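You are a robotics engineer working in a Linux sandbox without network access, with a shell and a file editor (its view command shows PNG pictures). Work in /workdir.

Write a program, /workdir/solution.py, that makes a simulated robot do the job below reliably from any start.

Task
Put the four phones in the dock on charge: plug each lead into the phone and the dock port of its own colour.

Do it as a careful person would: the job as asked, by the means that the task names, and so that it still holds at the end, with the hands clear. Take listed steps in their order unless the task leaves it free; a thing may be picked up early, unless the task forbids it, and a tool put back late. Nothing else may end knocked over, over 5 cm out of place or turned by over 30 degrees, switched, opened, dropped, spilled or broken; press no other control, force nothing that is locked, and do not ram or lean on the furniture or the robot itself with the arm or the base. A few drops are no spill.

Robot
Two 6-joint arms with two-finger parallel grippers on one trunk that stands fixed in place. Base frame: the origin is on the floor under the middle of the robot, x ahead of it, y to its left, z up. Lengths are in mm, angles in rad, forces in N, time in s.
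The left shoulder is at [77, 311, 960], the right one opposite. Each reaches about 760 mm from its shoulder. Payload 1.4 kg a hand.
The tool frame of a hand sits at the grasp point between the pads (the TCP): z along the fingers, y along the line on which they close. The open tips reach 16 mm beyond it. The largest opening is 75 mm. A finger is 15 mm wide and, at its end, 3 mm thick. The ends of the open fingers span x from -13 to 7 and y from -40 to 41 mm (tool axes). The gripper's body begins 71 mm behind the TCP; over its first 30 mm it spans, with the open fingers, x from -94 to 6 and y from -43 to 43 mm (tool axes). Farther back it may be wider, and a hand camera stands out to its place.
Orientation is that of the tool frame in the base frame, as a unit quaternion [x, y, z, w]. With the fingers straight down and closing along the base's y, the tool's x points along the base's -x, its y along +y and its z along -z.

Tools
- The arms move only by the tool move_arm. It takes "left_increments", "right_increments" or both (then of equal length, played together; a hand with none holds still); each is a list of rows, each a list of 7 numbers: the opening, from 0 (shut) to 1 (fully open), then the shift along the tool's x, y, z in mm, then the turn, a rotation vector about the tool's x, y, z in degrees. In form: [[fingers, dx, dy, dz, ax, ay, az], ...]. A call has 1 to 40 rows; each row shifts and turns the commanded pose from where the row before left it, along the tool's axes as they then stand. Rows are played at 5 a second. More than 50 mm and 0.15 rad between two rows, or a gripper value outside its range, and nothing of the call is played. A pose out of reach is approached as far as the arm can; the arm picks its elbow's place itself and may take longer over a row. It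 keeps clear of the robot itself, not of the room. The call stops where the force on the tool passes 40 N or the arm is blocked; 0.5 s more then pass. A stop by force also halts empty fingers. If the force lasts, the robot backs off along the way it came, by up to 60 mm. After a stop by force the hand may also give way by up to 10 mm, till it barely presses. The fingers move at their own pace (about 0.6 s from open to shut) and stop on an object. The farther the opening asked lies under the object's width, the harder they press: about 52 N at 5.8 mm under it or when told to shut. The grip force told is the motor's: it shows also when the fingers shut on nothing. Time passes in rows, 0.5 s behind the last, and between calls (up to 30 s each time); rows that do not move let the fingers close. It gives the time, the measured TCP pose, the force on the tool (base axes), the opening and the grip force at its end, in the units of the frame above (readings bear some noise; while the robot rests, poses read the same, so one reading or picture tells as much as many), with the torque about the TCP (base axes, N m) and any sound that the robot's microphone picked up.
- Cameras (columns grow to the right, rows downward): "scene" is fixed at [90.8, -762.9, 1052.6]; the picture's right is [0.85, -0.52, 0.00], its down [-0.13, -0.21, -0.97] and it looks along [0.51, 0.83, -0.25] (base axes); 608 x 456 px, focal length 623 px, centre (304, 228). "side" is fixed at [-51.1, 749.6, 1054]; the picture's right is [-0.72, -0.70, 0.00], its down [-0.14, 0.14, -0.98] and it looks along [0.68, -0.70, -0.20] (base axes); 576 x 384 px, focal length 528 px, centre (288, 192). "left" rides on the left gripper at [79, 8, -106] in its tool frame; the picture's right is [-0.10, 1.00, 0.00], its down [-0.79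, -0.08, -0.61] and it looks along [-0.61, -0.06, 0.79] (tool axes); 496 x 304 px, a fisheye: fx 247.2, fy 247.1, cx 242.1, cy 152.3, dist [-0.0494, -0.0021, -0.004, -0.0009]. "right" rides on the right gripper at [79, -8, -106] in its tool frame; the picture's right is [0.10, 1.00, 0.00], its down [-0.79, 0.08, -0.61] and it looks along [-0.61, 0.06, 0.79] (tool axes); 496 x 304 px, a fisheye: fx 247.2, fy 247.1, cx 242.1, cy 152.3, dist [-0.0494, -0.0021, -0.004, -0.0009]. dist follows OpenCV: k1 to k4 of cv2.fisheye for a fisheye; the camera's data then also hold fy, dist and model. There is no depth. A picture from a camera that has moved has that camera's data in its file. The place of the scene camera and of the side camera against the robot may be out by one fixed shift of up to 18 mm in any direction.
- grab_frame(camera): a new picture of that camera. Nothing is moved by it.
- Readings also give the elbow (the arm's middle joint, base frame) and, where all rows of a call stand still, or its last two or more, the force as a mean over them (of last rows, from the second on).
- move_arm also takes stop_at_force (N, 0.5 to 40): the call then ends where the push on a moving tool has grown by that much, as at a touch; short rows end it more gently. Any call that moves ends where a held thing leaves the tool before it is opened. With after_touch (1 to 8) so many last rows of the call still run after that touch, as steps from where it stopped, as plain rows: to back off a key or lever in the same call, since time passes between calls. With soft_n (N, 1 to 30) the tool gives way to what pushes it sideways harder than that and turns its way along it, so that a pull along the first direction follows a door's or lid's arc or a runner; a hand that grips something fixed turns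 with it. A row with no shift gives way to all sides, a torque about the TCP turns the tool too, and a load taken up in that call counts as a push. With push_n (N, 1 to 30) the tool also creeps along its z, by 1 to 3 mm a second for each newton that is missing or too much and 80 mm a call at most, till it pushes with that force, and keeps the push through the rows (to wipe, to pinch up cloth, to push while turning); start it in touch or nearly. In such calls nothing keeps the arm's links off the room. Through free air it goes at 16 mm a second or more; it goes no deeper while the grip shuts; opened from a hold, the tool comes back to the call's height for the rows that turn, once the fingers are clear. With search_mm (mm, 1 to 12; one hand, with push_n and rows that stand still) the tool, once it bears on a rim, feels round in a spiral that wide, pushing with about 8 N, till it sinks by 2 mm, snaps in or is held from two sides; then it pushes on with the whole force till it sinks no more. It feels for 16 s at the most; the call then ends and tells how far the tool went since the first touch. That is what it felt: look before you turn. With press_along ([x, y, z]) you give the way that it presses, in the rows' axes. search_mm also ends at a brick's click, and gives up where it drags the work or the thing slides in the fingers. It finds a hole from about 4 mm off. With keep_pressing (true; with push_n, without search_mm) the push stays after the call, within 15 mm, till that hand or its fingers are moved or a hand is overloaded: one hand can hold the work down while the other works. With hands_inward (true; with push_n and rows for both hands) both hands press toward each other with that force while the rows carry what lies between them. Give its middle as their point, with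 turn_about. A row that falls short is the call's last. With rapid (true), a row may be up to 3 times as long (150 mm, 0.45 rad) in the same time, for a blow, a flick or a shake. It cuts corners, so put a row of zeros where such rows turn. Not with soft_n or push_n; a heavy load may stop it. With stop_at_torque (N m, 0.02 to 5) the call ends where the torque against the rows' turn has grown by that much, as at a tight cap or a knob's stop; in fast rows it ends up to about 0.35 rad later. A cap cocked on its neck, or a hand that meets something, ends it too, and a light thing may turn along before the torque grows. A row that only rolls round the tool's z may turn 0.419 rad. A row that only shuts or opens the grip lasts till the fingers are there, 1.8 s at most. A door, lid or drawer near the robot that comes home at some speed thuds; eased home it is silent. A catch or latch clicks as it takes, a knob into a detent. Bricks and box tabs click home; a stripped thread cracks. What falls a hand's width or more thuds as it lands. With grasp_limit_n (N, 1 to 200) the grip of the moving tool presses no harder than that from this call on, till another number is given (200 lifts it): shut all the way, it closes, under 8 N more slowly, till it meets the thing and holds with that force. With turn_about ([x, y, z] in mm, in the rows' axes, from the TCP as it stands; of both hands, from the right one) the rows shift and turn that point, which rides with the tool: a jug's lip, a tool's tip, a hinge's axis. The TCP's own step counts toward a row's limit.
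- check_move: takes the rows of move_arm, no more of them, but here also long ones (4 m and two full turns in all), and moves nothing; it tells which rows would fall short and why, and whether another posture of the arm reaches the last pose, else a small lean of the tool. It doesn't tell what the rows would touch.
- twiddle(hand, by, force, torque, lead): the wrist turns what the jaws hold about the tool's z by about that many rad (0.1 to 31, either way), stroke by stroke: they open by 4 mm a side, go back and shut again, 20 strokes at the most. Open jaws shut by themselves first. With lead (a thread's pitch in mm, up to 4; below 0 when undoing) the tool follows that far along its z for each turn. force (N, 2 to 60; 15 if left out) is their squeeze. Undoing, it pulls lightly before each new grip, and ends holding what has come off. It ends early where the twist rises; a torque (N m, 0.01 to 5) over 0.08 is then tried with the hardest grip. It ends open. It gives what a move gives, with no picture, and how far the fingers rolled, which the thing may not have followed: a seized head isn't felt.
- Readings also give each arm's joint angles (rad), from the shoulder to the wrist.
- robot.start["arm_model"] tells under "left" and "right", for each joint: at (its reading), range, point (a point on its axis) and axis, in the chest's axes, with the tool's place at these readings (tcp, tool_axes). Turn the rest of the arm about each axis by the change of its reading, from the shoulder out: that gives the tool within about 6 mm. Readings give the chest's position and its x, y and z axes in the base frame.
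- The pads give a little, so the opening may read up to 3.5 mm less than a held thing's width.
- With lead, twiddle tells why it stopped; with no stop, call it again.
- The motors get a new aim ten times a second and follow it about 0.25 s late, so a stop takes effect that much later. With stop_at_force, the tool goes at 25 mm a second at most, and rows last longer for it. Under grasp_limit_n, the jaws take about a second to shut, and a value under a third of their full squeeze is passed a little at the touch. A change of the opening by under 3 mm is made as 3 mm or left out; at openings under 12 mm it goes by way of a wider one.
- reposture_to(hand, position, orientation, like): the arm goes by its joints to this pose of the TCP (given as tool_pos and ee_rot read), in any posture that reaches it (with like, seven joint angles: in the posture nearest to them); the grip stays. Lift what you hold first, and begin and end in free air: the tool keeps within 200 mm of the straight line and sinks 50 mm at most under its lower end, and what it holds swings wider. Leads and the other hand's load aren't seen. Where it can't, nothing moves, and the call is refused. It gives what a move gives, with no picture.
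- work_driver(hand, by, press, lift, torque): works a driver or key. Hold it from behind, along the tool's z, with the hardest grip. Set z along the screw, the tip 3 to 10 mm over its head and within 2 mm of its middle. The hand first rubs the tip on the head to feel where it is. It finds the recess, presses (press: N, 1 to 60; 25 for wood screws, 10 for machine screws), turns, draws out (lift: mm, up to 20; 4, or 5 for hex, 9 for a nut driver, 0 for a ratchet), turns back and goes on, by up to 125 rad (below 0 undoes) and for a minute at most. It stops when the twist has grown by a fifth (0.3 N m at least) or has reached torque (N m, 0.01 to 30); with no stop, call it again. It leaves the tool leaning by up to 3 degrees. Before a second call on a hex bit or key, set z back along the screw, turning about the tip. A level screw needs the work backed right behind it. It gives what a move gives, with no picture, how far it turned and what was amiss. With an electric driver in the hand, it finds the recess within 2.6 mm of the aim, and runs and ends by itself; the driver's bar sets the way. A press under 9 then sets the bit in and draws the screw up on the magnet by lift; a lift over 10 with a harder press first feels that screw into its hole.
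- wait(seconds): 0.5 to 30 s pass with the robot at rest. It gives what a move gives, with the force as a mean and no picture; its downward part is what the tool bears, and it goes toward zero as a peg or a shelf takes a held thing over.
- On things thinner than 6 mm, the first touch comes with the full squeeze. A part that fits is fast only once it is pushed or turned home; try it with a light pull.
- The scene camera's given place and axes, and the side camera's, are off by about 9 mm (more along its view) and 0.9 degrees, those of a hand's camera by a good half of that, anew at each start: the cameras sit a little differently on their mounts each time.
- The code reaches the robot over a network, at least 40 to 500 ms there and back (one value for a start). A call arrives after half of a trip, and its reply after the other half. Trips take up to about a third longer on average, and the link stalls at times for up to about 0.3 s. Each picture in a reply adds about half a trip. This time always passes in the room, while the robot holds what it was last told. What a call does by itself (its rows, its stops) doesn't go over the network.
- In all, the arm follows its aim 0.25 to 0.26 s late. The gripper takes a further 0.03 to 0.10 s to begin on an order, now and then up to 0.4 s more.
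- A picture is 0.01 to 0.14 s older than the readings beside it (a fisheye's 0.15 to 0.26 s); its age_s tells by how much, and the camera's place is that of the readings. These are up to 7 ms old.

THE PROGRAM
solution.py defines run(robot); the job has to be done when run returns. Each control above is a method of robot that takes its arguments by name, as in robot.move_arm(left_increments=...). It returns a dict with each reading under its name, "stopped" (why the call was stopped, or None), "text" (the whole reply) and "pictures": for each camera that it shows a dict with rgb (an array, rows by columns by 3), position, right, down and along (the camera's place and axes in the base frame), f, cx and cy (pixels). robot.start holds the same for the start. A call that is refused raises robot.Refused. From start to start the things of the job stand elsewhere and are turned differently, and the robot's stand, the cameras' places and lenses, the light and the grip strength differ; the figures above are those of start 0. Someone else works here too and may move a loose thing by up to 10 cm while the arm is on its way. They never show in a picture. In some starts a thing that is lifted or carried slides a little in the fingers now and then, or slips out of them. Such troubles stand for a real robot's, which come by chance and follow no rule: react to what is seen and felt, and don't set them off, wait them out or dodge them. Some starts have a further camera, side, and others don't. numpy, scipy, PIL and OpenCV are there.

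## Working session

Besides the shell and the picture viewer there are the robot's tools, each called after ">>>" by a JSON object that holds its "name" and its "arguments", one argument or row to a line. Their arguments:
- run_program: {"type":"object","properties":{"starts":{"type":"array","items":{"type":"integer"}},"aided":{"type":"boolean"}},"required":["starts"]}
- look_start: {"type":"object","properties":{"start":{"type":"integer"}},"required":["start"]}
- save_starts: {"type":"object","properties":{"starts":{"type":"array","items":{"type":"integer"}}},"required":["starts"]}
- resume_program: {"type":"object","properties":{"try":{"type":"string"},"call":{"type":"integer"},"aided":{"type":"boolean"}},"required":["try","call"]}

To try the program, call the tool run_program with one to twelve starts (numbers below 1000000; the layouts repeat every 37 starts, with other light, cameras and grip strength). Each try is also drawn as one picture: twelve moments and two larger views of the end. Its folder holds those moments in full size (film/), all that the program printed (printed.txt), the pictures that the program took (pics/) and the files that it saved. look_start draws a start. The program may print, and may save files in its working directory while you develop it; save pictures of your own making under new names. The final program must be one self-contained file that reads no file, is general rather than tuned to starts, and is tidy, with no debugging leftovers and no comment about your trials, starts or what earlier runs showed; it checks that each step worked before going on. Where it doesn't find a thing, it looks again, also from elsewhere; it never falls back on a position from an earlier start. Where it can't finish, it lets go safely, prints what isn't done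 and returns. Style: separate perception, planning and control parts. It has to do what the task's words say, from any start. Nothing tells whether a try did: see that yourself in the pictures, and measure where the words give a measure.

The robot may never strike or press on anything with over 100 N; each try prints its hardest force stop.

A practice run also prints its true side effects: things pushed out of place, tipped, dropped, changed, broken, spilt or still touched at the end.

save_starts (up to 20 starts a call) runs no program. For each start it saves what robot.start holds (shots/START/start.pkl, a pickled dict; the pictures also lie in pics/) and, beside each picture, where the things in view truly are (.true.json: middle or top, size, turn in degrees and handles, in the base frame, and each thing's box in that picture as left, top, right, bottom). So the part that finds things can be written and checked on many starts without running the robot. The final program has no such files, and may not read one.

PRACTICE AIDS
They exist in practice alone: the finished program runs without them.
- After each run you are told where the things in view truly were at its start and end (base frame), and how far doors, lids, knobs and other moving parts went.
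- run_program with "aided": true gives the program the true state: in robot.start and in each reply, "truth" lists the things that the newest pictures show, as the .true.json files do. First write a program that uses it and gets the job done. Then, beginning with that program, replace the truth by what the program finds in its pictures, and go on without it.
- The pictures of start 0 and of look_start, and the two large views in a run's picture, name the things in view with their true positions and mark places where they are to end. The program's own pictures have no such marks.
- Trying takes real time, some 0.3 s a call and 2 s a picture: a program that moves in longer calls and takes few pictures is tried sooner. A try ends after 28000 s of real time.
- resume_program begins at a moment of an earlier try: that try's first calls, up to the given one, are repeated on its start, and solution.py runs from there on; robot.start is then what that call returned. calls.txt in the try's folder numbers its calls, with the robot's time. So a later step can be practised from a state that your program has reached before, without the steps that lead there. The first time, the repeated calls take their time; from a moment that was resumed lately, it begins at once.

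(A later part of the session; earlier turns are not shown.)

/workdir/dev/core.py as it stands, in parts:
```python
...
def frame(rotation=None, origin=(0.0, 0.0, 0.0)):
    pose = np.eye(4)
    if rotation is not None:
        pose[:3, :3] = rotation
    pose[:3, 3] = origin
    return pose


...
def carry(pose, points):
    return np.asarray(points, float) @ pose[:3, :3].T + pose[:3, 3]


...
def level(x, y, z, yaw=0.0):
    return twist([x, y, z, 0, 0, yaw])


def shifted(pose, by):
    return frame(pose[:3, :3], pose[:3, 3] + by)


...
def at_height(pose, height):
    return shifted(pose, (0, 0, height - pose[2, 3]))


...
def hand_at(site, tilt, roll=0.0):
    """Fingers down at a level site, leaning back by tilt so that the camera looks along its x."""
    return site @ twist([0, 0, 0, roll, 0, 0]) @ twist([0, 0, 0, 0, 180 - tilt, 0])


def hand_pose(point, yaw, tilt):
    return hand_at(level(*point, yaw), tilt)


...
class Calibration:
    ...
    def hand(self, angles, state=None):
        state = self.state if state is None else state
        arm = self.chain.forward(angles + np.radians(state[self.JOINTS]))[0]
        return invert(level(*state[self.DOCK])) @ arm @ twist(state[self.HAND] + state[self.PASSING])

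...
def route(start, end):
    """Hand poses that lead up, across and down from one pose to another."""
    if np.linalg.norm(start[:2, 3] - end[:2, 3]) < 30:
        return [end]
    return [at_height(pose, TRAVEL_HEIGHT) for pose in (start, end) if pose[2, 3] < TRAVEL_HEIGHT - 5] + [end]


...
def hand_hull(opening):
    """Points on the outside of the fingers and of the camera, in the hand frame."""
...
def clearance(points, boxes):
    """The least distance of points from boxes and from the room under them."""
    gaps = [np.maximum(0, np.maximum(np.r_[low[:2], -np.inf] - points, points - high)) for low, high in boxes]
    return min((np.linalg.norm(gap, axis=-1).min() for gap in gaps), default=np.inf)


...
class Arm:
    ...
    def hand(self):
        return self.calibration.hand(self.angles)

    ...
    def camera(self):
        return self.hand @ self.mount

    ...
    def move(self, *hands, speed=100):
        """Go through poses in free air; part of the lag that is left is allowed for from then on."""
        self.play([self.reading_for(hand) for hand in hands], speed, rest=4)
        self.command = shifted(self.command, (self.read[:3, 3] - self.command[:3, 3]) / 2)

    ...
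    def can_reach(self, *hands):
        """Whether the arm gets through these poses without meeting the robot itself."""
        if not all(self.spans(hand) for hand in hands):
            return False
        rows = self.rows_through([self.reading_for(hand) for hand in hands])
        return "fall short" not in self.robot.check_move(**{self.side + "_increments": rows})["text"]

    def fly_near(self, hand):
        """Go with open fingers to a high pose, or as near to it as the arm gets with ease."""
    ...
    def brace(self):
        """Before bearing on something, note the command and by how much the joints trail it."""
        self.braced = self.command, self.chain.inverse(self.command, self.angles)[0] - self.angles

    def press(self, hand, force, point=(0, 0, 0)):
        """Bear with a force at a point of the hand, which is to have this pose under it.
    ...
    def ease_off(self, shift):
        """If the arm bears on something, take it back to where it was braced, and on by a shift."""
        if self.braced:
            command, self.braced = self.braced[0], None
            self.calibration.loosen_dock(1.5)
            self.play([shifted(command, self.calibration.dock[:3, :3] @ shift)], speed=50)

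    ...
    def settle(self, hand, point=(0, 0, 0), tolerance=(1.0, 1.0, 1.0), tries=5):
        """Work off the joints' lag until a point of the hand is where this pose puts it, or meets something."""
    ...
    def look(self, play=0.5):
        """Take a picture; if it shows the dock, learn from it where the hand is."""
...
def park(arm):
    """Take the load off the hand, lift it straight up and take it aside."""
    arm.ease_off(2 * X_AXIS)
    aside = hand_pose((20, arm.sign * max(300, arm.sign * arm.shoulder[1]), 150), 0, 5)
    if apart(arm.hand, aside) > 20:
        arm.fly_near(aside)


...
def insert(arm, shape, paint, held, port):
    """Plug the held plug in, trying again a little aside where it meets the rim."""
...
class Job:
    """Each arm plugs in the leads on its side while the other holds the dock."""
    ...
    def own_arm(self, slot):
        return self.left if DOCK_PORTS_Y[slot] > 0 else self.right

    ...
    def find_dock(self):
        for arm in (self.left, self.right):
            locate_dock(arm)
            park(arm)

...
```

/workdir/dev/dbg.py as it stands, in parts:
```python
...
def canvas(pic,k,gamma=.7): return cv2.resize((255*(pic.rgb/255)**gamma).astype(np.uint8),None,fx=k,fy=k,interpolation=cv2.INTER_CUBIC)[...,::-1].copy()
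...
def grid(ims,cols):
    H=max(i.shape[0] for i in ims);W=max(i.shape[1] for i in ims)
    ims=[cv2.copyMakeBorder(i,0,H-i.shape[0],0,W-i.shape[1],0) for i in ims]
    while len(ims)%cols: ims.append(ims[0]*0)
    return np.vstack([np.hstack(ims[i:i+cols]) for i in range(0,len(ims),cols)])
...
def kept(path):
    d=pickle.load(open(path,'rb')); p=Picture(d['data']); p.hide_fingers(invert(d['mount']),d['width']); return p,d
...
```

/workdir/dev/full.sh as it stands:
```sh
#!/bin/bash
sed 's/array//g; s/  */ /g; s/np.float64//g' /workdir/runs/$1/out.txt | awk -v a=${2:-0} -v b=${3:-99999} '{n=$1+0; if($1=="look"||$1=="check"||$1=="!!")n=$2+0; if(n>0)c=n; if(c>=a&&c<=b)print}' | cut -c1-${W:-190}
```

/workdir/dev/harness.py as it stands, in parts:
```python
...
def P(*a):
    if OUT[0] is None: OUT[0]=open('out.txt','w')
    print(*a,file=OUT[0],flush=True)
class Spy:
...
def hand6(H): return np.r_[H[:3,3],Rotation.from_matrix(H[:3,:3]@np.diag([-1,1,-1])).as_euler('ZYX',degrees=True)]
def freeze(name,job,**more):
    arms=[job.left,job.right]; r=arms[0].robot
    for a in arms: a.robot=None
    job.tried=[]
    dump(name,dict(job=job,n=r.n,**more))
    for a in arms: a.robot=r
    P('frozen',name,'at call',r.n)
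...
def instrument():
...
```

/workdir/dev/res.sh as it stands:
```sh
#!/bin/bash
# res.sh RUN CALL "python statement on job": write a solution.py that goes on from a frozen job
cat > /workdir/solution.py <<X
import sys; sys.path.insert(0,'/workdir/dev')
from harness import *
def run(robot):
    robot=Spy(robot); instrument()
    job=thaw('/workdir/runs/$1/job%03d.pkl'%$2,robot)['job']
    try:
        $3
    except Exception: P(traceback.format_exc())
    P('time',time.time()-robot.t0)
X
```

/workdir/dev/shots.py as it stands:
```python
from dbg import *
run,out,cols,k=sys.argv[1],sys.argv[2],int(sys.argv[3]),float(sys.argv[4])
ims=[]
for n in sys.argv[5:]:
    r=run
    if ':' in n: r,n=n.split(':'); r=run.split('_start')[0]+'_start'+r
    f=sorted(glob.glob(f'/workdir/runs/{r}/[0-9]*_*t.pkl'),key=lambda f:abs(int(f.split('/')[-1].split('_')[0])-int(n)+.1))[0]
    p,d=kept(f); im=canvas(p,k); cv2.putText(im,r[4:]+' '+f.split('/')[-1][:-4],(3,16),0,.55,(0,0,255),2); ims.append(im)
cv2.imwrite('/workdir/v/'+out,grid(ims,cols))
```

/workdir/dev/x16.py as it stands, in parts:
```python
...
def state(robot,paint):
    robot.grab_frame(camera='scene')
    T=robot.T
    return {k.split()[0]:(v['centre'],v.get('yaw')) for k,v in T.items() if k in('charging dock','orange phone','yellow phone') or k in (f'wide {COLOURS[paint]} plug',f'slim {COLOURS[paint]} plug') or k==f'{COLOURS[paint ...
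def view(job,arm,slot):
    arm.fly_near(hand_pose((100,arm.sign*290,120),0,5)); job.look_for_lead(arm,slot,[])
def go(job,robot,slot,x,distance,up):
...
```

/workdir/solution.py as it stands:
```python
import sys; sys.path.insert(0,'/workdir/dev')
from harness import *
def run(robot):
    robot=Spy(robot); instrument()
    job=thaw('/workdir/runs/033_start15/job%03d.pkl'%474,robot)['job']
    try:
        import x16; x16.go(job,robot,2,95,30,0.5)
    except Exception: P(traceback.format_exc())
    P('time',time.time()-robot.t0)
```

View /workdir/v/a.png

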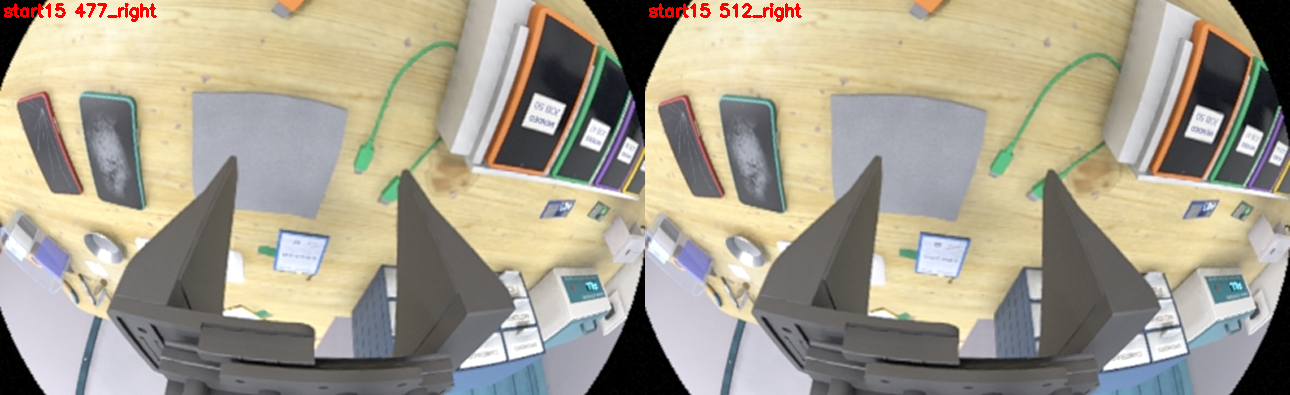

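```bash
cd /workdir/dev; cat >> x16.py <<'E'
def brief(robot,paint):
    s=state(robot,paint); return [s[k][0] for k in ('orange','yellow',COLOURS[paint],'wide') if k in s]
def lift(job,robot,slot,x,distance):
    arm=job.own_arm(slot); other=arm.partner
    pose={}
    for a in (other,arm):
        side=a.sign; way=-side*Y_AXIS
        pose[a]=touching=hand_at(level(x,side*(DOCK_HALF_WIDTH+3),22),10,-side*30)
        before=shifted(touching,-8*way)
        P(a.can_reach(*route(a.hand,before)))
        a.fly(at_height(before,75),0); a.look()
        a.move(before,speed=60); a.settle(before); a.brace()
    def pr(a,f,up=0,dy=0,dz=0): a.press(shifted(pose[a],(0,dy,dz)),-a.sign*f*Y_AXIS+up*Z_AXIS)
    def log(*t): P(robot.n,*t,hand6(arm.hand)[:3],arm.force,hand6(other.hand)[:3],other.force,brief(robot,slot))
    for f in (6,14,20,26):
        pr(other,f); pr(arm,f); log(f)
    for up in (5,10,14,18,22):
        pr(arm,26,up,0,5); log('up',up)
        if arm.hand[2,3]>36: break
    for d in np.arange(5,distance+1,5):
        pr(other,22,0,-arm.sign*d); pr(arm,28,up,-arm.sign*d,5); log('d',d)
    for f in (20,12):
        pr(other,f,0,-arm.sign*d); pr(arm,f,0,-arm.sign*d)
    for a in (arm,other): a.ease_off((0,-arm.sign*d+4*a.sign,0))
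    park(other)
    view(job,arm,slot); P(state(robot,slot))
E
bash res.sh 033_start15 474 "import x16; x16.lift(job,robot,2,90,35)"
```

```text
(no output)
```

>>> {"name": "resume_program", "arguments": {
  "try": "033_start15",
  "call": 474,
  "aided": true
}}

```text
start 15: the program ran to its end; ended at 513 s after 24 calls; force stops 0; side effects: ch dock is still touched; picture: runs/043_start15/film.png
truly, at the start (base frame, mm): yellow lead middle [374.0, 391.0, 722.0]; wide yellow plug middle [443.0, 445.0, 724.0], turned -66.0 degrees; slim yellow plug middle [461.0, 407.0, 724.0], turned -66.0 degrees; purple lead middle [339.0, 300.0, 722.0]; wide purple plug middle [419.0, 336.0, 724.0], turned -80.0 degrees; slim purple plug middle [427.0, 295.0, 724.0], turned -80.0 degrees; green lead middle [479.0, -146.0, 722.0]; wide green plug middle [567.0, -138.0, 724.0], turned -99.0 degrees; slim green plug middle [561.0, -180.0, 724.0], turned -99.0 degrees; orange lead middle [358.0, -246.0, 722.0]; wide orange plug middle [443.0, -269.0, 724.0], turned -119.0 degrees; slim orange plug middle [422.0, -306.0, 724.0], turned -119.0 degrees; yellow phone middle [414.0, 170.0, 771.0], turned -90.0 degrees; purple phone middle [414.0, 88.0, 771.0], turned -90.0 degrees; orange phone middle [414.0, -75.0, 772.0], turned -90.0 degrees; green phone middle [414.0, 6.0, 772.0], turned -90.0 degrees
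truly, at the end (base frame, mm): yellow lead middle [260.0, 171.0, 742.0]; wide yellow plug middle [342.0, 198.0, 742.0], turned -84.0 degrees; slim yellow plug middle [346.0, 158.0, 771.0], turned -84.0 degrees; purple lead middle [269.0, 87.0, 741.0]; wide purple plug middle [350.0, 117.0, 742.0], turned -84.0 degrees; slim purple plug middle [354.0, 76.0, 771.0], turned -84.0 degrees; green lead middle [507.0, -146.0, 722.0]; wide green plug middle [604.0, -145.0, 724.0], turned -108.0 degrees; slim green plug middle [575.0, -186.0, 724.0], turned -93.0 degrees; orange lead middle [358.0, -246.0, 722.0]; wide orange plug middle [443.0, -269.0, 724.0], turned -119.0 degrees; slim orange plug middle [422.0, -306.0, 724.0], turned -119.0 degrees; yellow phone middle [428.0, 166.0, 771.0], turned -84.0 degrees; orange phone middle [452.0, -78.0, 772.0], turned -84.0 degrees; green circuit board middle [575.0, 230.0, 721.0], turned 85.0 degrees; green phone middle [444.0, 2.0, 772.0], turned -84.0 degrees
truly, parts that move: curing lamp key slides from 0 (shut) to 2 (open) mm: -0 at the start, -0 to -0 on the way, -0 at the end
```

```bash
cd /workdir/dev; W=250 bash full.sh 043_start15 | sed "s/'//g; s/\.0//g"; python3 shots.py 043_start15 a.png 2 1.3 999
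```

```text
True
True
485 6 [ 88.1 -185.7 24.2] [-5.8 -8.9 3.9] [ 87.9 183.9 25.1] [-1. 7.8 1.8] [[452, -78, 772], [428, 166, 771], [507, -147, 722], [604, -145, 724]]
488 14 [ 88.1 -183. 25.1] [ 3. -14.5 1.3] [ 87.5 181.8 25.8] [-4. 12.6 0.9] [[452, -78, 772], [428, 166, 771], [507, -147, 722], [604, -145, 724]]
491 20 [ 87.7 -180.9 25.4] [ -2. -21.2 3.9] [ 86.9 179.9 26.3] [-1.1 18.9 -1.3] [[452, -78, 772], [428, 166, 771], [507, -147, 722], [604, -145, 724]]
494 26 [ 87.3 -179. 26.3] [ 6.1 -25.6 0.9] [ 86.6 178.5 27.2] [ 1.5 26.4 -2.2] [[452, -78, 772], [428, 166, 771], [507, -147, 722], [604, -145, 724]]
496 up 5 [ 88.4 -178.5 28.8] [ 6.9 -25.6 -9.2] [ 86.6 178.5 27.2] [ 1.5 26.4 -2.2] [[452, -78, 772], [428, 166, 771], [507, -146, 722], [604, -145, 724]]
 !! 498 stopped in row 5 (right hand): the arm was blocked (hand on something outside); the commanded pose is now the measured one []
Traceback (most recent call last):
 File "solution.py", line 7, in run
 import x16; x16.lift(job,robot,2,90,35)
 ~~~~~~~~^^^^^^^^^^^^^^^^^^^
 File "/workdir/dev/x16.py", line 43, in lift
 pr(arm,26,up,0,5); log(up,up)
 ~~^^^^^^^^^^^^^^^
 File "/workdir/dev/x16.py", line 38, in pr
 def pr(a,f,up=0,dy=0,dz=0): a.press(shifted(pose[a],(0,dy,dz)),-a.sign*f*Y_AXIS+up*Z_AXIS)
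 ~~~~~~~^^^^^^^^^^^^^^^^^^^^^^^^^^^^^^^^^^^^^^^^^^^^^^^^^^^^^^^
 File "/workdir/dev/core.py", line 1245, in press
 self.play([self.chain.forward(aim)[0]])
 ~~~~~~~~~^^^^^^^^^^^^^^^^^^^^^^^^^^^^^^
 File "/workdir/dev/core.py", line 1189, in play
 raise Trouble(f"the {self.side} arm was held up")
core.Trouble: the right arm was held up

time 23.955957651138306
```

```bash
cd /workdir/dev; python3 - <<'E'
s=open('x16.py').read()
s=s.replace("10,-side*30)","10,-side*50)").replace("for f in (6,14,20,26):","for f in (6,12,17):").replace("for up in (5,10,14,18,22):\n        pr(arm,26,up,0,5)","for up in (3,6,8,10,12,14,16):\n        pr(arm,17,up,0,3)").replace("pr(other,22,0","pr(other,13,0").replace("pr(arm,28,up","pr(arm,19,up").replace("for f in (20,12)","for f in (12,)")
open('x16.py','w').write(s)
E
bash res.sh 033_start15 474 "import x16; x16.lift(job,robot,2,90,35)"
```

```text
(no output)
```

>>> {"name": "resume_program", "arguments": {
  "try": "033_start15",
  "call": 474,
  "aided": true
}}

```text
start 15: the program ran to its end; ended at 549 s after 57 calls; force stops 0; side effects: none; picture: runs/044_start15/film.png
truly, at the start (base frame, mm): yellow lead middle [374.0, 391.0, 722.0]; wide yellow plug middle [443.0, 445.0, 724.0], turned -66.0 degrees; slim yellow plug middle [461.0, 407.0, 724.0], turned -66.0 degrees; purple lead middle [339.0, 300.0, 722.0]; wide purple plug middle [419.0, 336.0, 724.0], turned -80.0 degrees; slim purple plug middle [427.0, 295.0, 724.0], turned -80.0 degrees; green lead middle [479.0, -146.0, 722.0]; wide green plug middle [567.0, -138.0, 724.0], turned -99.0 degrees; slim green plug middle [561.0, -180.0, 724.0], turned -99.0 degrees; orange lead middle [358.0, -246.0, 722.0]; wide orange plug middle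 [443.0, -269.0, 724.0], turned -119.0 degrees; slim orange plug middle [422.0, -306.0, 724.0], turned -119.0 degrees; yellow phone middle [414.0, 170.0, 771.0], turned -90.0 degrees; purple phone middle [414.0, 88.0, 771.0], turned -90.0 degrees; orange phone middle [414.0, -75.0, 772.0], turned -90.0 degrees; green phone middle [414.0, 6.0, 772.0], turned -90.0 degrees
truly, at the end (base frame, mm): yellow lead middle [255.0, 193.0, 742.0]; wide yellow plug middle [336.0, 222.0, 742.0], turned -83.0 degrees; slim yellow plug middle [341.0, 181.0, 771.0], turned -83.0 degrees; purple lead middle [265.0, 109.0, 741.0]; wide purple plug middle [345.0, 141.0, 742.0], turned -83.0 degrees; slim purple plug middle [350.0, 99.0, 771.0], turned -83.0 degrees; green lead middle [509.0, -134.0, 722.0]; wide green plug middle [593.0, -137.0, 724.0], turned -121.0 degrees; slim green plug middle [579.0, -188.0, 724.0], turned -102.0 degrees; orange lead middle [358.0, -246.0, 722.0]; wide orange plug middle [443.0, -269.0, 724.0], turned -119.0 degrees; slim orange plug middle [422.0, -306.0, 724.0], turned -119.0 degrees; microfibre cloth middle [596.0, -277.0, 723.0], its own corners [[665.0, -344.0, 723.0], [661.0, -214.0, 725.0], [531.0, -213.0, 723.0], [535.0, -342.0, 723.0]], 100% lying open; yellow phone middle [422.0, 190.0, 771.0], turned -83.0 degrees; orange phone middle [450.0, -52.0, 772.0], turned -83.0 degrees; curing lamp key middle [595.0, 340.0, 784.0], slid to -0.0 (shut 0.0, open 2.0)
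truly, parts that move: curing lamp key slides from 0 (shut) to 2 (open) mm: -0 at the start, -0 to -0 on the way, -0 at the end
```

```bash
cd /workdir/dev; W=250 bash full.sh 044_start15 | sed "s/'//g; s/\.0//g" | head -24; python3 shots.py 044_start15 a.png 2 1.3 999
```

```text
True
True
485 6 [ 89.8 -185.1 25.2] [-2. -5.8 1.2] [ 89.4 183.9 27.2] [ 0.9 6.3 -0.6] [[452, -78, 772], [428, 166, 771], [507, -147, 722], [604, -145, 724]]
488 12 [ 89.1 -183.5 25.6] [-0.1 -9.9 -0.2] [ 88.9 182.6 28.5] [-0.6 9. -0.5] [[452, -78, 772], [428, 166, 771], [507, -147, 722], [604, -145, 724]]
491 17 [ 89.7 -182.1 25.6] [ -1.9 -14.7 1.1] [ 88.4 181.4 28.1] [-0.2 14.3 -2.1] [[452, -78, 772], [428, 166, 771], [507, -147, 722], [604, -145, 724]]
493 up 3 [ 90.7 -181.3 31.6] [ 3.6 -17.1 -1. ] [ 88.4 181.4 28.1] [-0.2 14.3 -2.1] [[452, -78, 772], [428, 166, 771], [507, -147, 722], [604, -145, 724]]
495 up 6 [ 92.5 -180.6 37.7] [ 1.5 -18.8 -0.5] [ 88.4 181.4 28.1] [-0.2 14.3 -2.1] [[452, -78, 772], [428, 166, 771], [507, -147, 722], [604, -145, 724]]
498 d 5 [ 93.2 -178.3 39.5] [ 4.6 -25.5 -0.8] [ 87.6 183.7 30.4] [-2.6 5.4 1.2] [[452, -78, 772], [428, 166, 771], [507, -147, 722], [604, -145, 724]]
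501 d 10 [ 94.7 -177.1 35. ] [ 5.2 -27.6 -3.1] [ 86.5 185.1 34.8] [-2.4 2.6 0.4] [[452, -78, 772], [428, 166, 771], [507, -147, 722], [604, -145, 724]]
504 d 15 [ 95.2 -172.2 35.7] [ 4.8 -27.3 -0.2] [ 86.6 190.1 34.8] [ 0.4 5.3 -0.6] [[451, -73, 772], [427, 171, 771], [507, -146, 722], [602, -144, 724]]
507 d 20 [ 93.9 -165.6 34.6] [ 5.6 -24.9 -1.1] [ 85.6 191.4 37.8] [-2.5 0.3 0.1] [[451, -65, 772], [425, 178, 771], [507, -142, 722], [599, -142, 724]]
510 d 25 [ 94.6 -161.2 34.3] [ 5.5 -24.7 -1.8] [ 87. 198. 35.9] [-1.6 1. 0.8] [[450, -61, 772], [424, 182, 771], [507, -140, 722], [597, -140, 724]]
513 d 30 [ 94.9 -156.7 33.8] [ 0.9 -24.9 -0.8] [ 86.5 202.2 35.7] [-0.7 1. 1.4] [[450, -57, 772], [423, 186, 771], [508, -137, 722], [595, -139, 724]]
516 d 35 [ 94.9 -151.6 33.8] [ -1.9 -25.7 0.5] [ 86.2 206.6 36. ] [-2.8 0.4 1.3] [[450, -52, 772], [422, 190, 771], [509, -134, 722], [593, -137, 724]]
 look 530 right [ 100. -316. 121. -1. -6. 1.] [ 1.9 -26.1 0.2 -0.3 -0.3 1. ] (88, 0.97)
 530 plugs green [(slim, ([ 194., -276., 3., -17.]), 0.77, 294)]
{green: ([509, -134, 722], None), wide: ([593, -137, 724], -121), slim: ([579, -188, 724], -102), yellow: ([422, 190, 771], -83), charging: ([443, 44, 749], -84), orange: ([450, -52, 772], -83
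time 52.88037467002869
```

```bash
cd /workdir/dev; ls ../runs/039_start15/pics | grep png | tr '\n' ' '; python3 - <<'E'
import cv2,glob,numpy as np
fs=sorted(glob.glob('/workdir/runs/039_start15/pics/*right.png'))[-6:]
ims=[cv2.resize(cv2.imread(f),None,fx=.85,fy=.85) for f in fs]
for f,i in zip(fs,ims): cv2.putText(i,f[-13:],(3,16),0,.55,(0,0,255),2)
cv2.imwrite('/workdir/v/a.png',np.vstack([np.hstack(ims[:3]),np.hstack(ims[3:])]))
E
python3 shots.py 044_start15 b.png 2 1.3 999; tail -5 ../runs/039_start15/printed.txt
```

```text
517_left.png 520_right.png 523_right.png 532_right.png 541_right.png 545_left.png 552_right.png 553_scene.png 555_right.png 556_scene.png 558_right.png 559_scene.png 561_right.png 562_scene.png 564_right.png 565_scene.png 567_right.png 568_scene.png 570_right.png 571_scene.png 573_right.png 574_scene.png 576_right.png 577_scene.png 579_right.png 580_scene.png 582_right.png 583_scene.png 585_right.png 586_scene.png 588_right.png 589_scene.png 591_right.png 592_scene.png 
```

View /workdir/v/a.png

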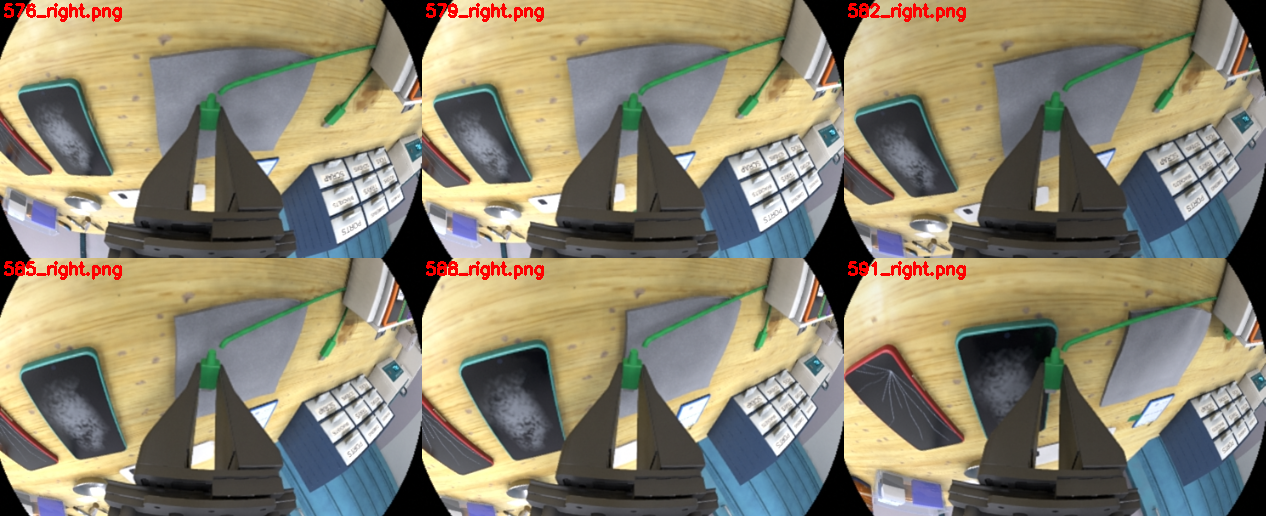

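```bash
cd /workdir/dev; cat >> x16.py <<'E'
def low(job,robot):
    arm=job.right
    for p,yaw,tilt in (((110,-205,22),75,50),((130,-200,16),60,50),((40,-205,20),70,50)):
        h=hand_pose(p,yaw,tilt); ok=arm.can_reach(*route(arm.hand,h)); P(ok)
        if ok: arm.fly(h,75); arm.look(); P(robot.n,arm.camera[:3,3]); arm.move(shifted(h,(0,-10,60)))
E
bash res.sh 033_start15 474 "import x16; x16.low(job,robot)"
```

```text
(no output)
```

>>> {"name": "resume_program", "arguments": {
  "try": "033_start15",
  "call": 474,
  "aided": true
}}

```text
start 15: the program ran to its end; ended at 489 s after 6 calls; force stops 1, the hardest at 48 N; side effects: ch dock is still touched; picture: runs/045_start15/film.png
truly, at the start (base frame, mm): yellow lead middle [374.0, 391.0, 722.0]; wide yellow plug middle [443.0, 445.0, 724.0], turned -66.0 degrees; slim yellow plug middle [461.0, 407.0, 724.0], turned -66.0 degrees; purple lead middle [339.0, 300.0, 722.0]; wide purple plug middle [419.0, 336.0, 724.0], turned -80.0 degrees; slim purple plug middle [427.0, 295.0, 724.0], turned -80.0 degrees; green lead middle [479.0, -146.0, 722.0]; wide green plug middle [567.0, -138.0, 724.0], turned -99.0 degrees; slim green plug middle [561.0, -180.0, 724.0], turned -99.0 degrees; orange lead middle [358.0, -246.0, 722.0]; wide orange plug middle [443.0, -269.0, 724.0], turned -119.0 degrees; slim orange plug middle [422.0, -306.0, 724.0], turned -119.0 degrees; yellow phone middle [414.0, 170.0, 771.0], turned -90.0 degrees; purple phone middle [414.0, 88.0, 771.0], turned -90.0 degrees; orange phone middle [414.0, -75.0, 772.0], turned -90.0 degrees; green phone middle [414.0, 6.0, 772.0], turned -90.0 degrees
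truly, at the end (base frame, mm): yellow lead middle [260.0, 171.0, 742.0]; wide yellow plug middle [342.0, 199.0, 742.0], turned -84.0 degrees; slim yellow plug middle [346.0, 158.0, 771.0], turned -84.0 degrees; purple lead middle [269.0, 87.0, 741.0]; wide purple plug middle [350.0, 117.0, 742.0], turned -84.0 degrees; slim purple plug middle [354.0, 77.0, 771.0], turned -84.0 degrees; green lead middle [507.0, -147.0, 722.0]; wide green plug middle [604.0, -145.0, 724.0], turned -108.0 degrees; slim green plug middle [574.0, -186.0, 724.0], turned -92.0 degrees; orange lead middle [358.0, -246.0, 722.0]; wide orange plug middle [443.0, -269.0, 724.0], turned -119.0 degrees; slim orange plug middle [422.0, -306.0, 724.0], turned -119.0 degrees; orange phone middle [451.0, -78.0, 772.0], turned -84.0 degrees; yellow phone middle [428.0, 166.0, 771.0], turned -84.0 degrees; microfibre cloth middle [596.0, -277.0, 723.0], its own corners [[665.0, -344.0, 723.0], [661.0, -214.0, 725.0], [531.0, -213.0, 723.0], [535.0, -342.0, 723.0]], 100% lying open; purple phone middle [436.0, 85.0, 772.0], turned -84.0 degrees
```

```bash
cd /workdir/dev; W=250 bash full.sh 045_start15 | head -24; python3 - <<'E'
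import cv2,glob,numpy as np
fs=sorted(glob.glob('/workdir/runs/045_start15/pics/*right.png'))[-3:]
ims=[cv2.resize(cv2.imread(f)[60:200,40:460],None,fx=3,fy=3,interpolation=cv2.INTER_CUBIC) for f in fs]
cv2.imwrite('/workdir/v/a.png',np.vstack(ims))
E
```

```text
True
 look 477 right [ 110. -203. 31. 74. -52. 2.] [0. 0. 0. 0. 0. 0.] None
477 [ 83.5 -339.6 48.6]
True
 !! 480 stopped in row 7 (right hand): the force on the tool passed its limit at 48 N (the readings are from after the stop); the commanded pose is now the measured one []
Traceback (most recent call last):
 File "solution.py", line 7, in run
 import x16; x16.low(job,robot)
 ~~~~~~~^^^^^^^^^^^
 File "/workdir/dev/x16.py", line 56, in low
 if ok: arm.fly(h,75); arm.look(); P(robot.n,arm.camera[:3,3]); arm.move(shifted(h,(0,-10,60)))
 ~~~~~~~^^^^^^
 File "/workdir/dev/core.py", line 1209, in fly
 self.move(*route(self.hand, hand), speed=230)
 ~~~~~~~~~^^^^^^^^^^^^^^^^^^^^^^^^^^^^^^^^^^^^
 File "/workdir/dev/core.py", line 1195, in move
 self.play([self.reading_for(hand) for hand in hands], speed, rest=4)
 ~~~~~~~~~^^^^^^^^^^^^^^^^^^^^^^^^^^^^^^^^^^^^^^^^^^^^^^^^^^^^^^^^^^^
 File "/workdir/dev/core.py", line 1189, in play
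 raise Trouble(f"the {self.side} arm was held up")
core.Trouble: the right arm was held up

time 5.398180723190308
```

View /workdir/v/a.png

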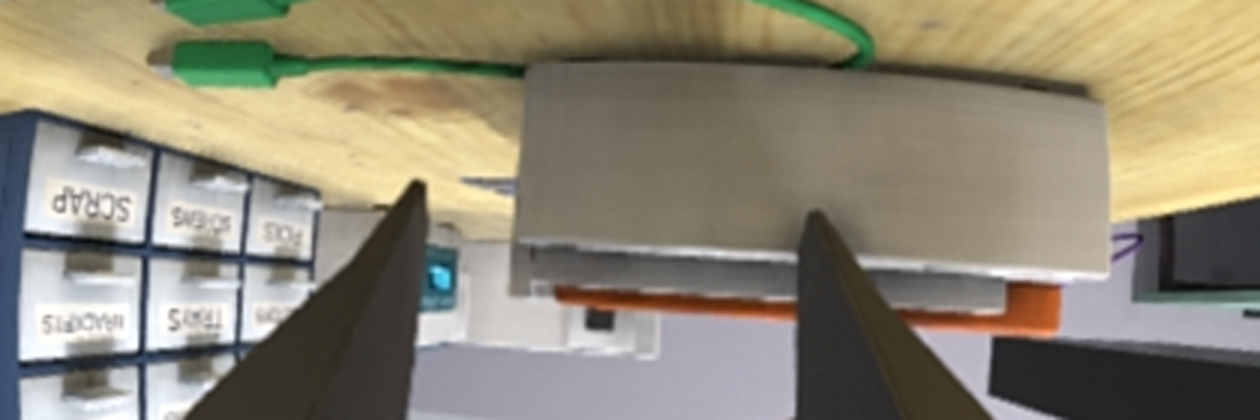

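```bash
cd /workdir/dev; cat dbg.py off.py; python3 - <<'E'
from dbg import *
ims=[]
for f,box in (('041_start59/059_left.pkl',(0,0,200,130)),('041_start59/094_left.pkl',(0,80,200,210)),('041_start59/144_right.pkl',(150,90,350,220)),('044_start15/530_right.pkl',(296,60,496,190))):
    p,d=kept('/workdir/runs/'+f); im=canvas(p,1)[box[1]:box[3],box[0]:box[2]]
    ims.append(cv2.resize(im,None,fx=3.2,fy=3.2,interpolation=cv2.INTER_CUBIC))
cv2.imwrite('/workdir/v/a.png',grid(ims,2))
E
```

```text
import sys,pickle,json,glob,time
sys.path.insert(0,'/workdir/dev')
from core import *
np.set_printoptions(precision=2,suppress=True,linewidth=220)
def read_hand(r,h): return frame(Rotation.from_quat(r[h+'_ee_rot']).as_matrix(),r[h+'_tool_pos'])@frame(origin=TIP_CORNER)
def views(run):
    L=pickle.load(open(run+'/log.pkl','rb')); out=[]; TT={}
    for k,r in L:
        for t in r.get('truth',[]): TT.setdefault(t['name'],t)
        if k!='pic': last=r; continue
        for c,p in r['pictures'].items():
            if c in('left','right'): out.append((c,p,last))
    return L[0][1],TT,out
def true_dock(TT):
    t=TT['charging dock']; return level(*t['centre'][:2],720,t['yaw']+90)@level(-72,0,0)
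def true_plug(t,shape): return level(*t['centre'][:2],720+shape.height/2,t['yaw']+90)@level((45 if shape is WIDE else 40)/2-shape.tip,0,0)
def canvas(pic,k,gamma=.7): return cv2.resize((255*(pic.rgb/255)**gamma).astype(np.uint8),None,fx=k,fy=k,interpolation=cv2.INTER_CUBIC)[...,::-1].copy()
def dots(im,uv,k,col=(255,255,255),r=12):
    for u in uv:
        if np.abs(u).max()<2000: cv2.circle(im,tuple(np.int32(((u+.5)*k-.5)*16)),r,col,-1,cv2.LINE_AA,4)
def grid(ims,cols):
    H=max(i.shape[0] for i in ims);W=max(i.shape[1] for i in ims)
    ims=[cv2.copyMakeBorder(i,0,H-i.shape[0],0,W-i.shape[1],0) for i in ims]
    while len(ims)%cols: ims.append(ims[0]*0)
    return np.vstack([np.hstack(ims[i:i+cols]) for i in range(0,len(ims),cols)])
def load_pic(path):
    d=json.load(open(path[:-4]+'.json')); d['rgb']=cv2.imread(path)[...,::-1].copy(); return Picture(d)
def kept(path):
    d=pickle.load(open(path,'rb')); p=Picture(d['data']); p.hide_fingers(invert(d['mount']),d['width']); return p,d
def zoom(pic,centre,half,k,marks=(),gamma=.5):
    x0,y0=int(centre[0]-half[0]),int(centre[1]-half[1])
    im=cv2.warpAffine((255*(pic.rgb/255)**gamma).astype(np.uint8),np.array([[k,0,-k*x0+(k-1)/2],[0,k,-k*y0+(k-1)/2]],float),(2*half[0]*k,2*half[1]*k),flags=cv2.INTER_CUBIC)[...,::-1].copy()
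    for uv,col in marks: dots(im,np.asarray(uv)-(x0,y0),k,col,20)
    return im
def plug_marks(pic,pose,shape,paint,masked=False):
    o=plug_outline(shape,paint,invert(pose)[:3,3]); f,a,g,s=find_edges(pic,pose,o,3,masked,True)
    return [(pic.project(carry(pose,o.points)),(255,255,255)),(f[g],(0,255,0))]
"""offline planning on a frozen job and a kept picture"""
from dbg import *
import harness
from harness import hand6,pose6
class Fake:
    n=0
    def check_move(s,**k): return {'text':''}
def scene(run,jobn,picn,slot):
    j=harness.thaw(f'../runs/{run}/job{jobn:03d}.pkl',Fake())['job']
    p,d=kept(glob.glob(f'../runs/{run}/{picn:03d}_*t.pkl')[0])
    j.dock.occupied={(s,WIDE if n=='wide' else SLIM) for s,n in d['occupied']}
    arm=j.left if slot<2 else j.right
    arm.angles=d['angles']; arm.read=arm.command=d['read']
    cam=d['hand']@d['mount']
    b=BenchMap(p,cam,j.dock.boxes(),cam[:3,3]+140*X_AXIS,260)
    return j,arm,p,cam,b,find_plugs(p,cam,b,j.dock.paints[slot],j.loose(slot))
```

View /workdir/v/a.png

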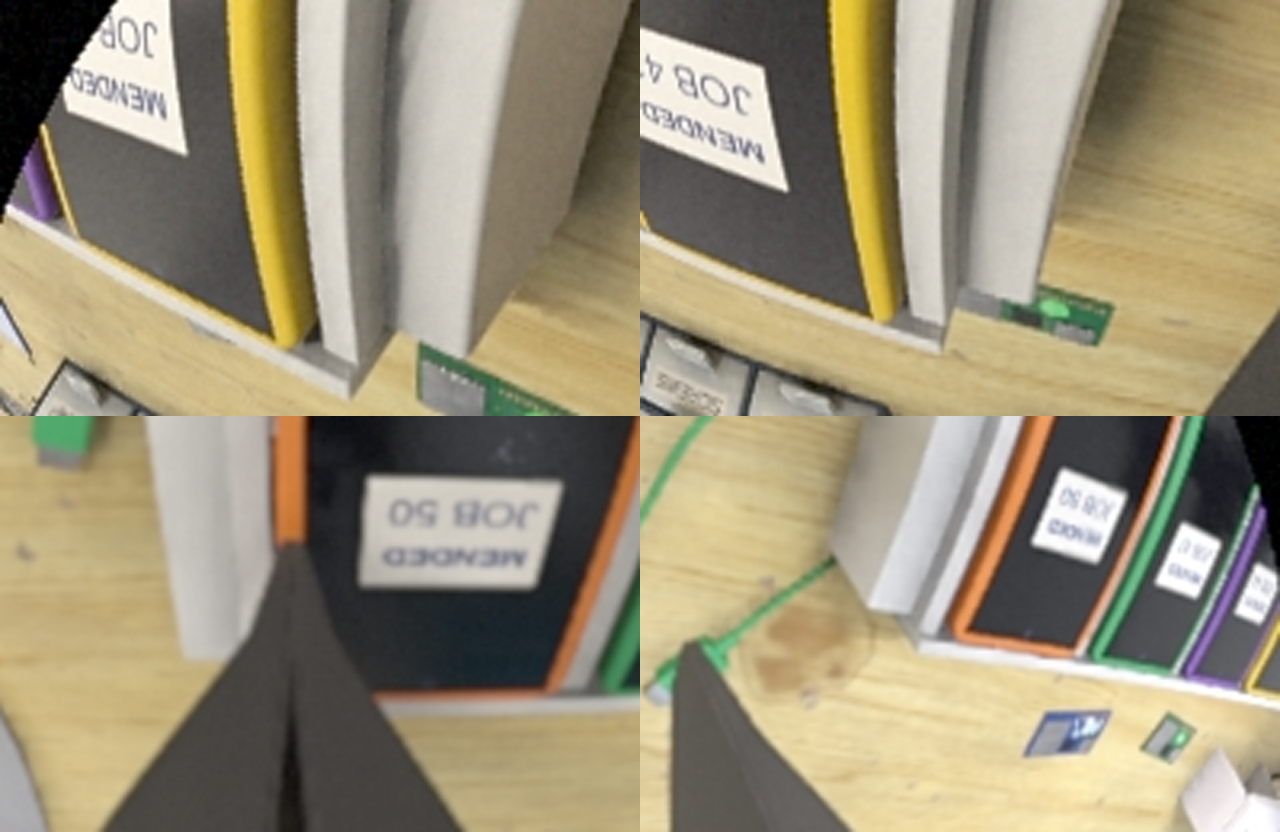

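```bash
cd /workdir/dev; cat >> x16.py <<'E'
def lift2(job,robot,slot,x,distance,F=18,UP=(3,6,9,12,14,16,18)):
    arm=job.own_arm(slot); other=arm.partner
    pose,point={},{}
    for a,opening,roll in ((other,0,30),(arm,75,40)):
        side=a.sign; way=-side*Y_AXIS
        point[a]=np.array([0,side*opening/2,0.])
        pose[a]=touching=hand_at(level(x,side*(DOCK_HALF_WIDTH+(0 if opening else 3)),22),18,-side*roll)@frame(origin=-point[a])
        before=shifted(touching,-8*way)
        P(a.can_reach(*route(a.hand,before)),clearance(carry(before,hand_hull(opening)),DOCK_BOXES))
        a.fly(shifted(before,(0,0,45)),opening); a.look()
        a.move(before,speed=60); a.settle(before); a.brace()
    def pr(a,f,up=0,dy=0,dz=0): a.press(shifted(pose[a],(0,dy,dz)),-a.sign*f*Y_AXIS+up*Z_AXIS,point[a])
    def log(*t): P(robot.n,*t,carry(arm.hand,point[arm]),arm.force,hand6(other.hand)[:3],other.force,brief(robot,slot))
    for f in (6,12,F):
        pr(other,f); pr(arm,f); log(f)
    z0=carry(arm.hand,point[arm])[2]
    for up in UP:
        pr(arm,F,up,0,0); log('up',up)
        if carry(arm.hand,point[arm])[2]>z0+12: break
    for d in np.arange(5,distance+1,5):
        pr(other,F-6,0,-arm.sign*d); pr(arm,F+3,up,-arm.sign*d,0); log('d',d)
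    for f in (12,):
        pr(arm,f,0,-arm.sign*d); pr(other,f,0,-arm.sign*d)
    for a in (arm,other): a.ease_off((0,-arm.sign*d+4*a.sign,0))
    park(other)
    view(job,arm,slot); P(state(robot,slot))
E
bash res.sh 033_start15 474 "import x16; x16.lift2(job,robot,2,95,35)"
```

```text
(no output)
```

>>> {"name": "resume_program", "arguments": {
  "try": "033_start15",
  "call": 474,
  "aided": true
}}

```text
start 15: the program ran to its end; ended at 559 s after 67 calls; force stops 0; side effects: none; picture: runs/046_start15/film.png
truly, at the start (base frame, mm): yellow lead middle [374.0, 391.0, 722.0]; wide yellow plug middle [443.0, 445.0, 724.0], turned -66.0 degrees; slim yellow plug middle [461.0, 407.0, 724.0], turned -66.0 degrees; purple lead middle [339.0, 300.0, 722.0]; wide purple plug middle [419.0, 336.0, 724.0], turned -80.0 degrees; slim purple plug middle [427.0, 295.0, 724.0], turned -80.0 degrees; green lead middle [479.0, -146.0, 722.0]; wide green plug middle [567.0, -138.0, 724.0], turned -99.0 degrees; slim green plug middle [561.0, -180.0, 724.0], turned -99.0 degrees; orange lead middle [358.0, -246.0, 722.0]; wide orange plug middle [443.0, -269.0, 724.0], turned -119.0 degrees; slim orange plug middle [422.0, -306.0, 724.0], turned -119.0 degrees; yellow phone middle [414.0, 170.0, 771.0], turned -90.0 degrees; purple phone middle [414.0, 88.0, 771.0], turned -90.0 degrees; orange phone middle [414.0, -75.0, 772.0], turned -90.0 degrees; green phone middle [414.0, 6.0, 772.0], turned -90.0 degrees
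truly, at the end (base frame, mm): yellow lead middle [259.0, 188.0, 742.0]; wide yellow plug middle [338.0, 221.0, 742.0], turned -81.0 degrees; slim yellow plug middle [345.0, 179.0, 771.0], turned -81.0 degrees; purple lead middle [273.0, 104.0, 741.0]; wide purple plug middle [351.0, 140.0, 742.0], turned -81.0 degrees; slim purple plug middle [358.0, 98.0, 771.0], turned -80.0 degrees; green lead middle [522.0, -120.0, 722.0]; wide green plug middle [605.0, -135.0, 724.0], turned -131.0 degrees; slim green plug middle [584.0, -190.0, 724.0], turned -118.0 degrees; orange lead middle [358.0, -246.0, 722.0]; wide orange plug middle [443.0, -269.0, 724.0], turned -119.0 degrees; slim orange plug middle [422.0, -306.0, 724.0], turned -119.0 degrees; microfibre cloth middle [596.0, -277.0, 723.0], its own corners [[665.0, -344.0, 723.0], [661.0, -214.0, 725.0], [531.0, -213.0, 723.0], [535.0, -342.0, 723.0]], 100% lying open; yellow phone middle [426.0, 193.0, 771.0], turned -81.0 degrees; orange phone middle [466.0, -48.0, 772.0], turned -81.0 degrees; curing lamp key middle [595.0, 340.0, 784.0], slid to -0.0 (shut 0.0, open 2.0)
truly, parts that move: curing lamp key slides from 0 (shut) to 2 (open) mm: -0 at the start, -0 to -0 on the way, -0 at the end
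```

```bash
cd /workdir/dev; W=200 bash full.sh 046_start15 | sed "s/'//g; s/\.0//g" | head -24; python3 shots.py 046_start15 a.png 2 1.3 999
```

```text
True 8.401923788646684
True 8
485 6 [ 92.1 -183.8 22.5] [-2.7 -9.5 0.7] [ 93.4 183.9 25.1] [-2.1 7.9 2.8] [[452, -78, 772], [428, 166, 771], [507, -147, 722], [604, -145, 724]]
488 12 [ 92.2 -181.7 22.6] [ -2.2 -12.3 -0.5] [ 92.9 182.4 25.3] [-1.7 12.5 3.4] [[452, -78, 772], [428, 166, 771], [507, -147, 722], [604, -145, 724]]
491 18 [ 91.6 -179.8 22.8] [ 2.5 -18.6 0.7] [ 92.5 180.5 25.8] [-3.7 17.4 1.2] [[452, -78, 772], [428, 166, 771], [507, -147, 722], [604, -145, 724]]
493 up 3 [ 91.9 -179.4 23.8] [ -0.7 -18.1 -3.4] [ 92.5 180.5 25.8] [-3.7 17.4 1.2] [[452, -78, 772], [428, 166, 771], [507, -147, 722], [604, -145, 724]]
495 up 6 [ 92.2 -178.9 24.9] [ 0.7 -19.7 -3.6] [ 92.5 180.5 25.8] [-3.7 17.4 1.2] [[452, -78, 772], [428, 166, 771], [507, -146, 722], [604, -145, 724]]
497 up 9 [ 92.5 -178.6 26.7] [ 1.4 -20.3 -9.2] [ 92.5 180.5 25.8] [-3.7 17.4 1.2] [[452, -78, 772], [428, 166, 771], [507, -146, 722], [604, -145, 724]]
499 up 12 [ 92.8 -178.5 27.1] [ 3.9 -20.8 -10.3] [ 92.5 180.5 25.8] [-3.7 17.4 1.2] [[452, -78, 772], [428, 166, 771], [507, -146, 722], [604, -145, 724]]
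501 up 14 [ 94. -178.2 30.4] [ 1.4 -21.2 -10.7] [ 92.5 180.5 25.8] [-3.7 17.4 1.2] [[452, -78, 772], [428, 166, 771], [508, -144, 722], [604, -145, 724]]
503 up 16 [ 94.4 -177.8 30.3] [ 3.1 -21.4 -10.7] [ 92.5 180.5 25.8] [-3.7 17.4 1.2] [[452, -78, 772], [428, 166, 771], [508, -144, 722], [604, -145, 724]]
505 up 18 [ 94.4 -177.5 31.2] [ -1.4 -22. -12.9] [ 92.5 180.5 25.8] [-3.7 17.4 1.2] [[452, -78, 772], [428, 166, 771], [508, -144, 722], [604, -145, 724]]
508 d 5 [ 103.1 -171.8 32.7] [ 7.1 -23.7 -13.5] [ 93.1 184. 25.7] [-2.4 7.2 -0.6] [[460, -75, 772], [429, 168, 771], [515, -137, 722], [609, -147, 724]]
511 d 10 [ 107.3 -167.3 34.9] [ 1.9 -25.4 -11.7] [ 92.9 189.7 25.5] [-4. 9.3 0.1] [[463, -70, 772], [429, 172, 771], [518, -133, 722], [610, -147, 724]]
514 d 15 [ 109.1 -162.4 36.3] [ 0. -27.4 -9.8] [ 92.5 194.2 25.9] [-2.9 8.1 -0.2] [[465, -66, 773], [429, 176, 771], [519, -131, 722], [610, -146, 724]]
517 d 20 [ 110.5 -158. 37.4] [ 7.1 -26.8 -10.4] [ 92. 198.6 26. ] [-5.2 9.5 1.7] [[466, -62, 772], [428, 180, 771], [521, -127, 722], [609, -145, 724]]
520 d 25 [ 111.6 -154.1 37.4] [ 1.3 -28.8 -8.3] [ 91.9 202.2 26. ] [-3. 9.5 0.1] [[466, -58, 772], [428, 183, 771], [521, -125, 722], [608, -143, 724]]
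523 d 30 [ 112. -149.7 38.1] [ 6.5 -29.8 -6.2] [ 91.5 206.9 26.1] [-1.1 9.4 0.4] [[466, -54, 772], [427, 187, 771], [521, -124, 722], [607, -140, 724]]
526 d 35 [ 112.7 -143.7 38.2] [ 1.7 -29.2 -7.4] [ 90.6 212.5 26.5] [-3.1 10. 0.4] [[466, -48, 772], [426, 193, 771], [522, -121, 722], [605, -136, 724]]
 look 540 right [ 101. -289. 121. -0. -5. 0.] [0. 0. 0. 0. 0. 0.] None
 540 plugs green [(slim, ([ 200., -257., 3., -32.]), 0.75, 297)]
{green: ([522, -120, 722], None), wide: ([605, -135, 724], -131), slim: ([584, -190, 724], -118), yellow: ([426, 193, 771], -81), charging: ([449, 73, 749
time 65.3145763874054
```

```bash
cd /workdir/dev; cat > ../solution.py <<'E'
import sys; sys.path.insert(0,'/workdir/dev')
from harness import *
import x16
def run(robot):
    robot=Spy(robot); instrument()
    try:
        job=Job(robot); job.right.fly_near(hand_pose((330, -400, 230), 0, 10)); job.find_dock(); freeze('job%03d'%robot.n,job)
        robot.grab_frame(camera='scene')
        left=robot.T.get('wide purple plug',{'centre':[0]})['centre'][0]==625
        x16.go(job,robot,1 if left else 2,60 if left else 95,24,0)
    except Exception: P(traceback.format_exc())
E
```

```text
(no output)
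```

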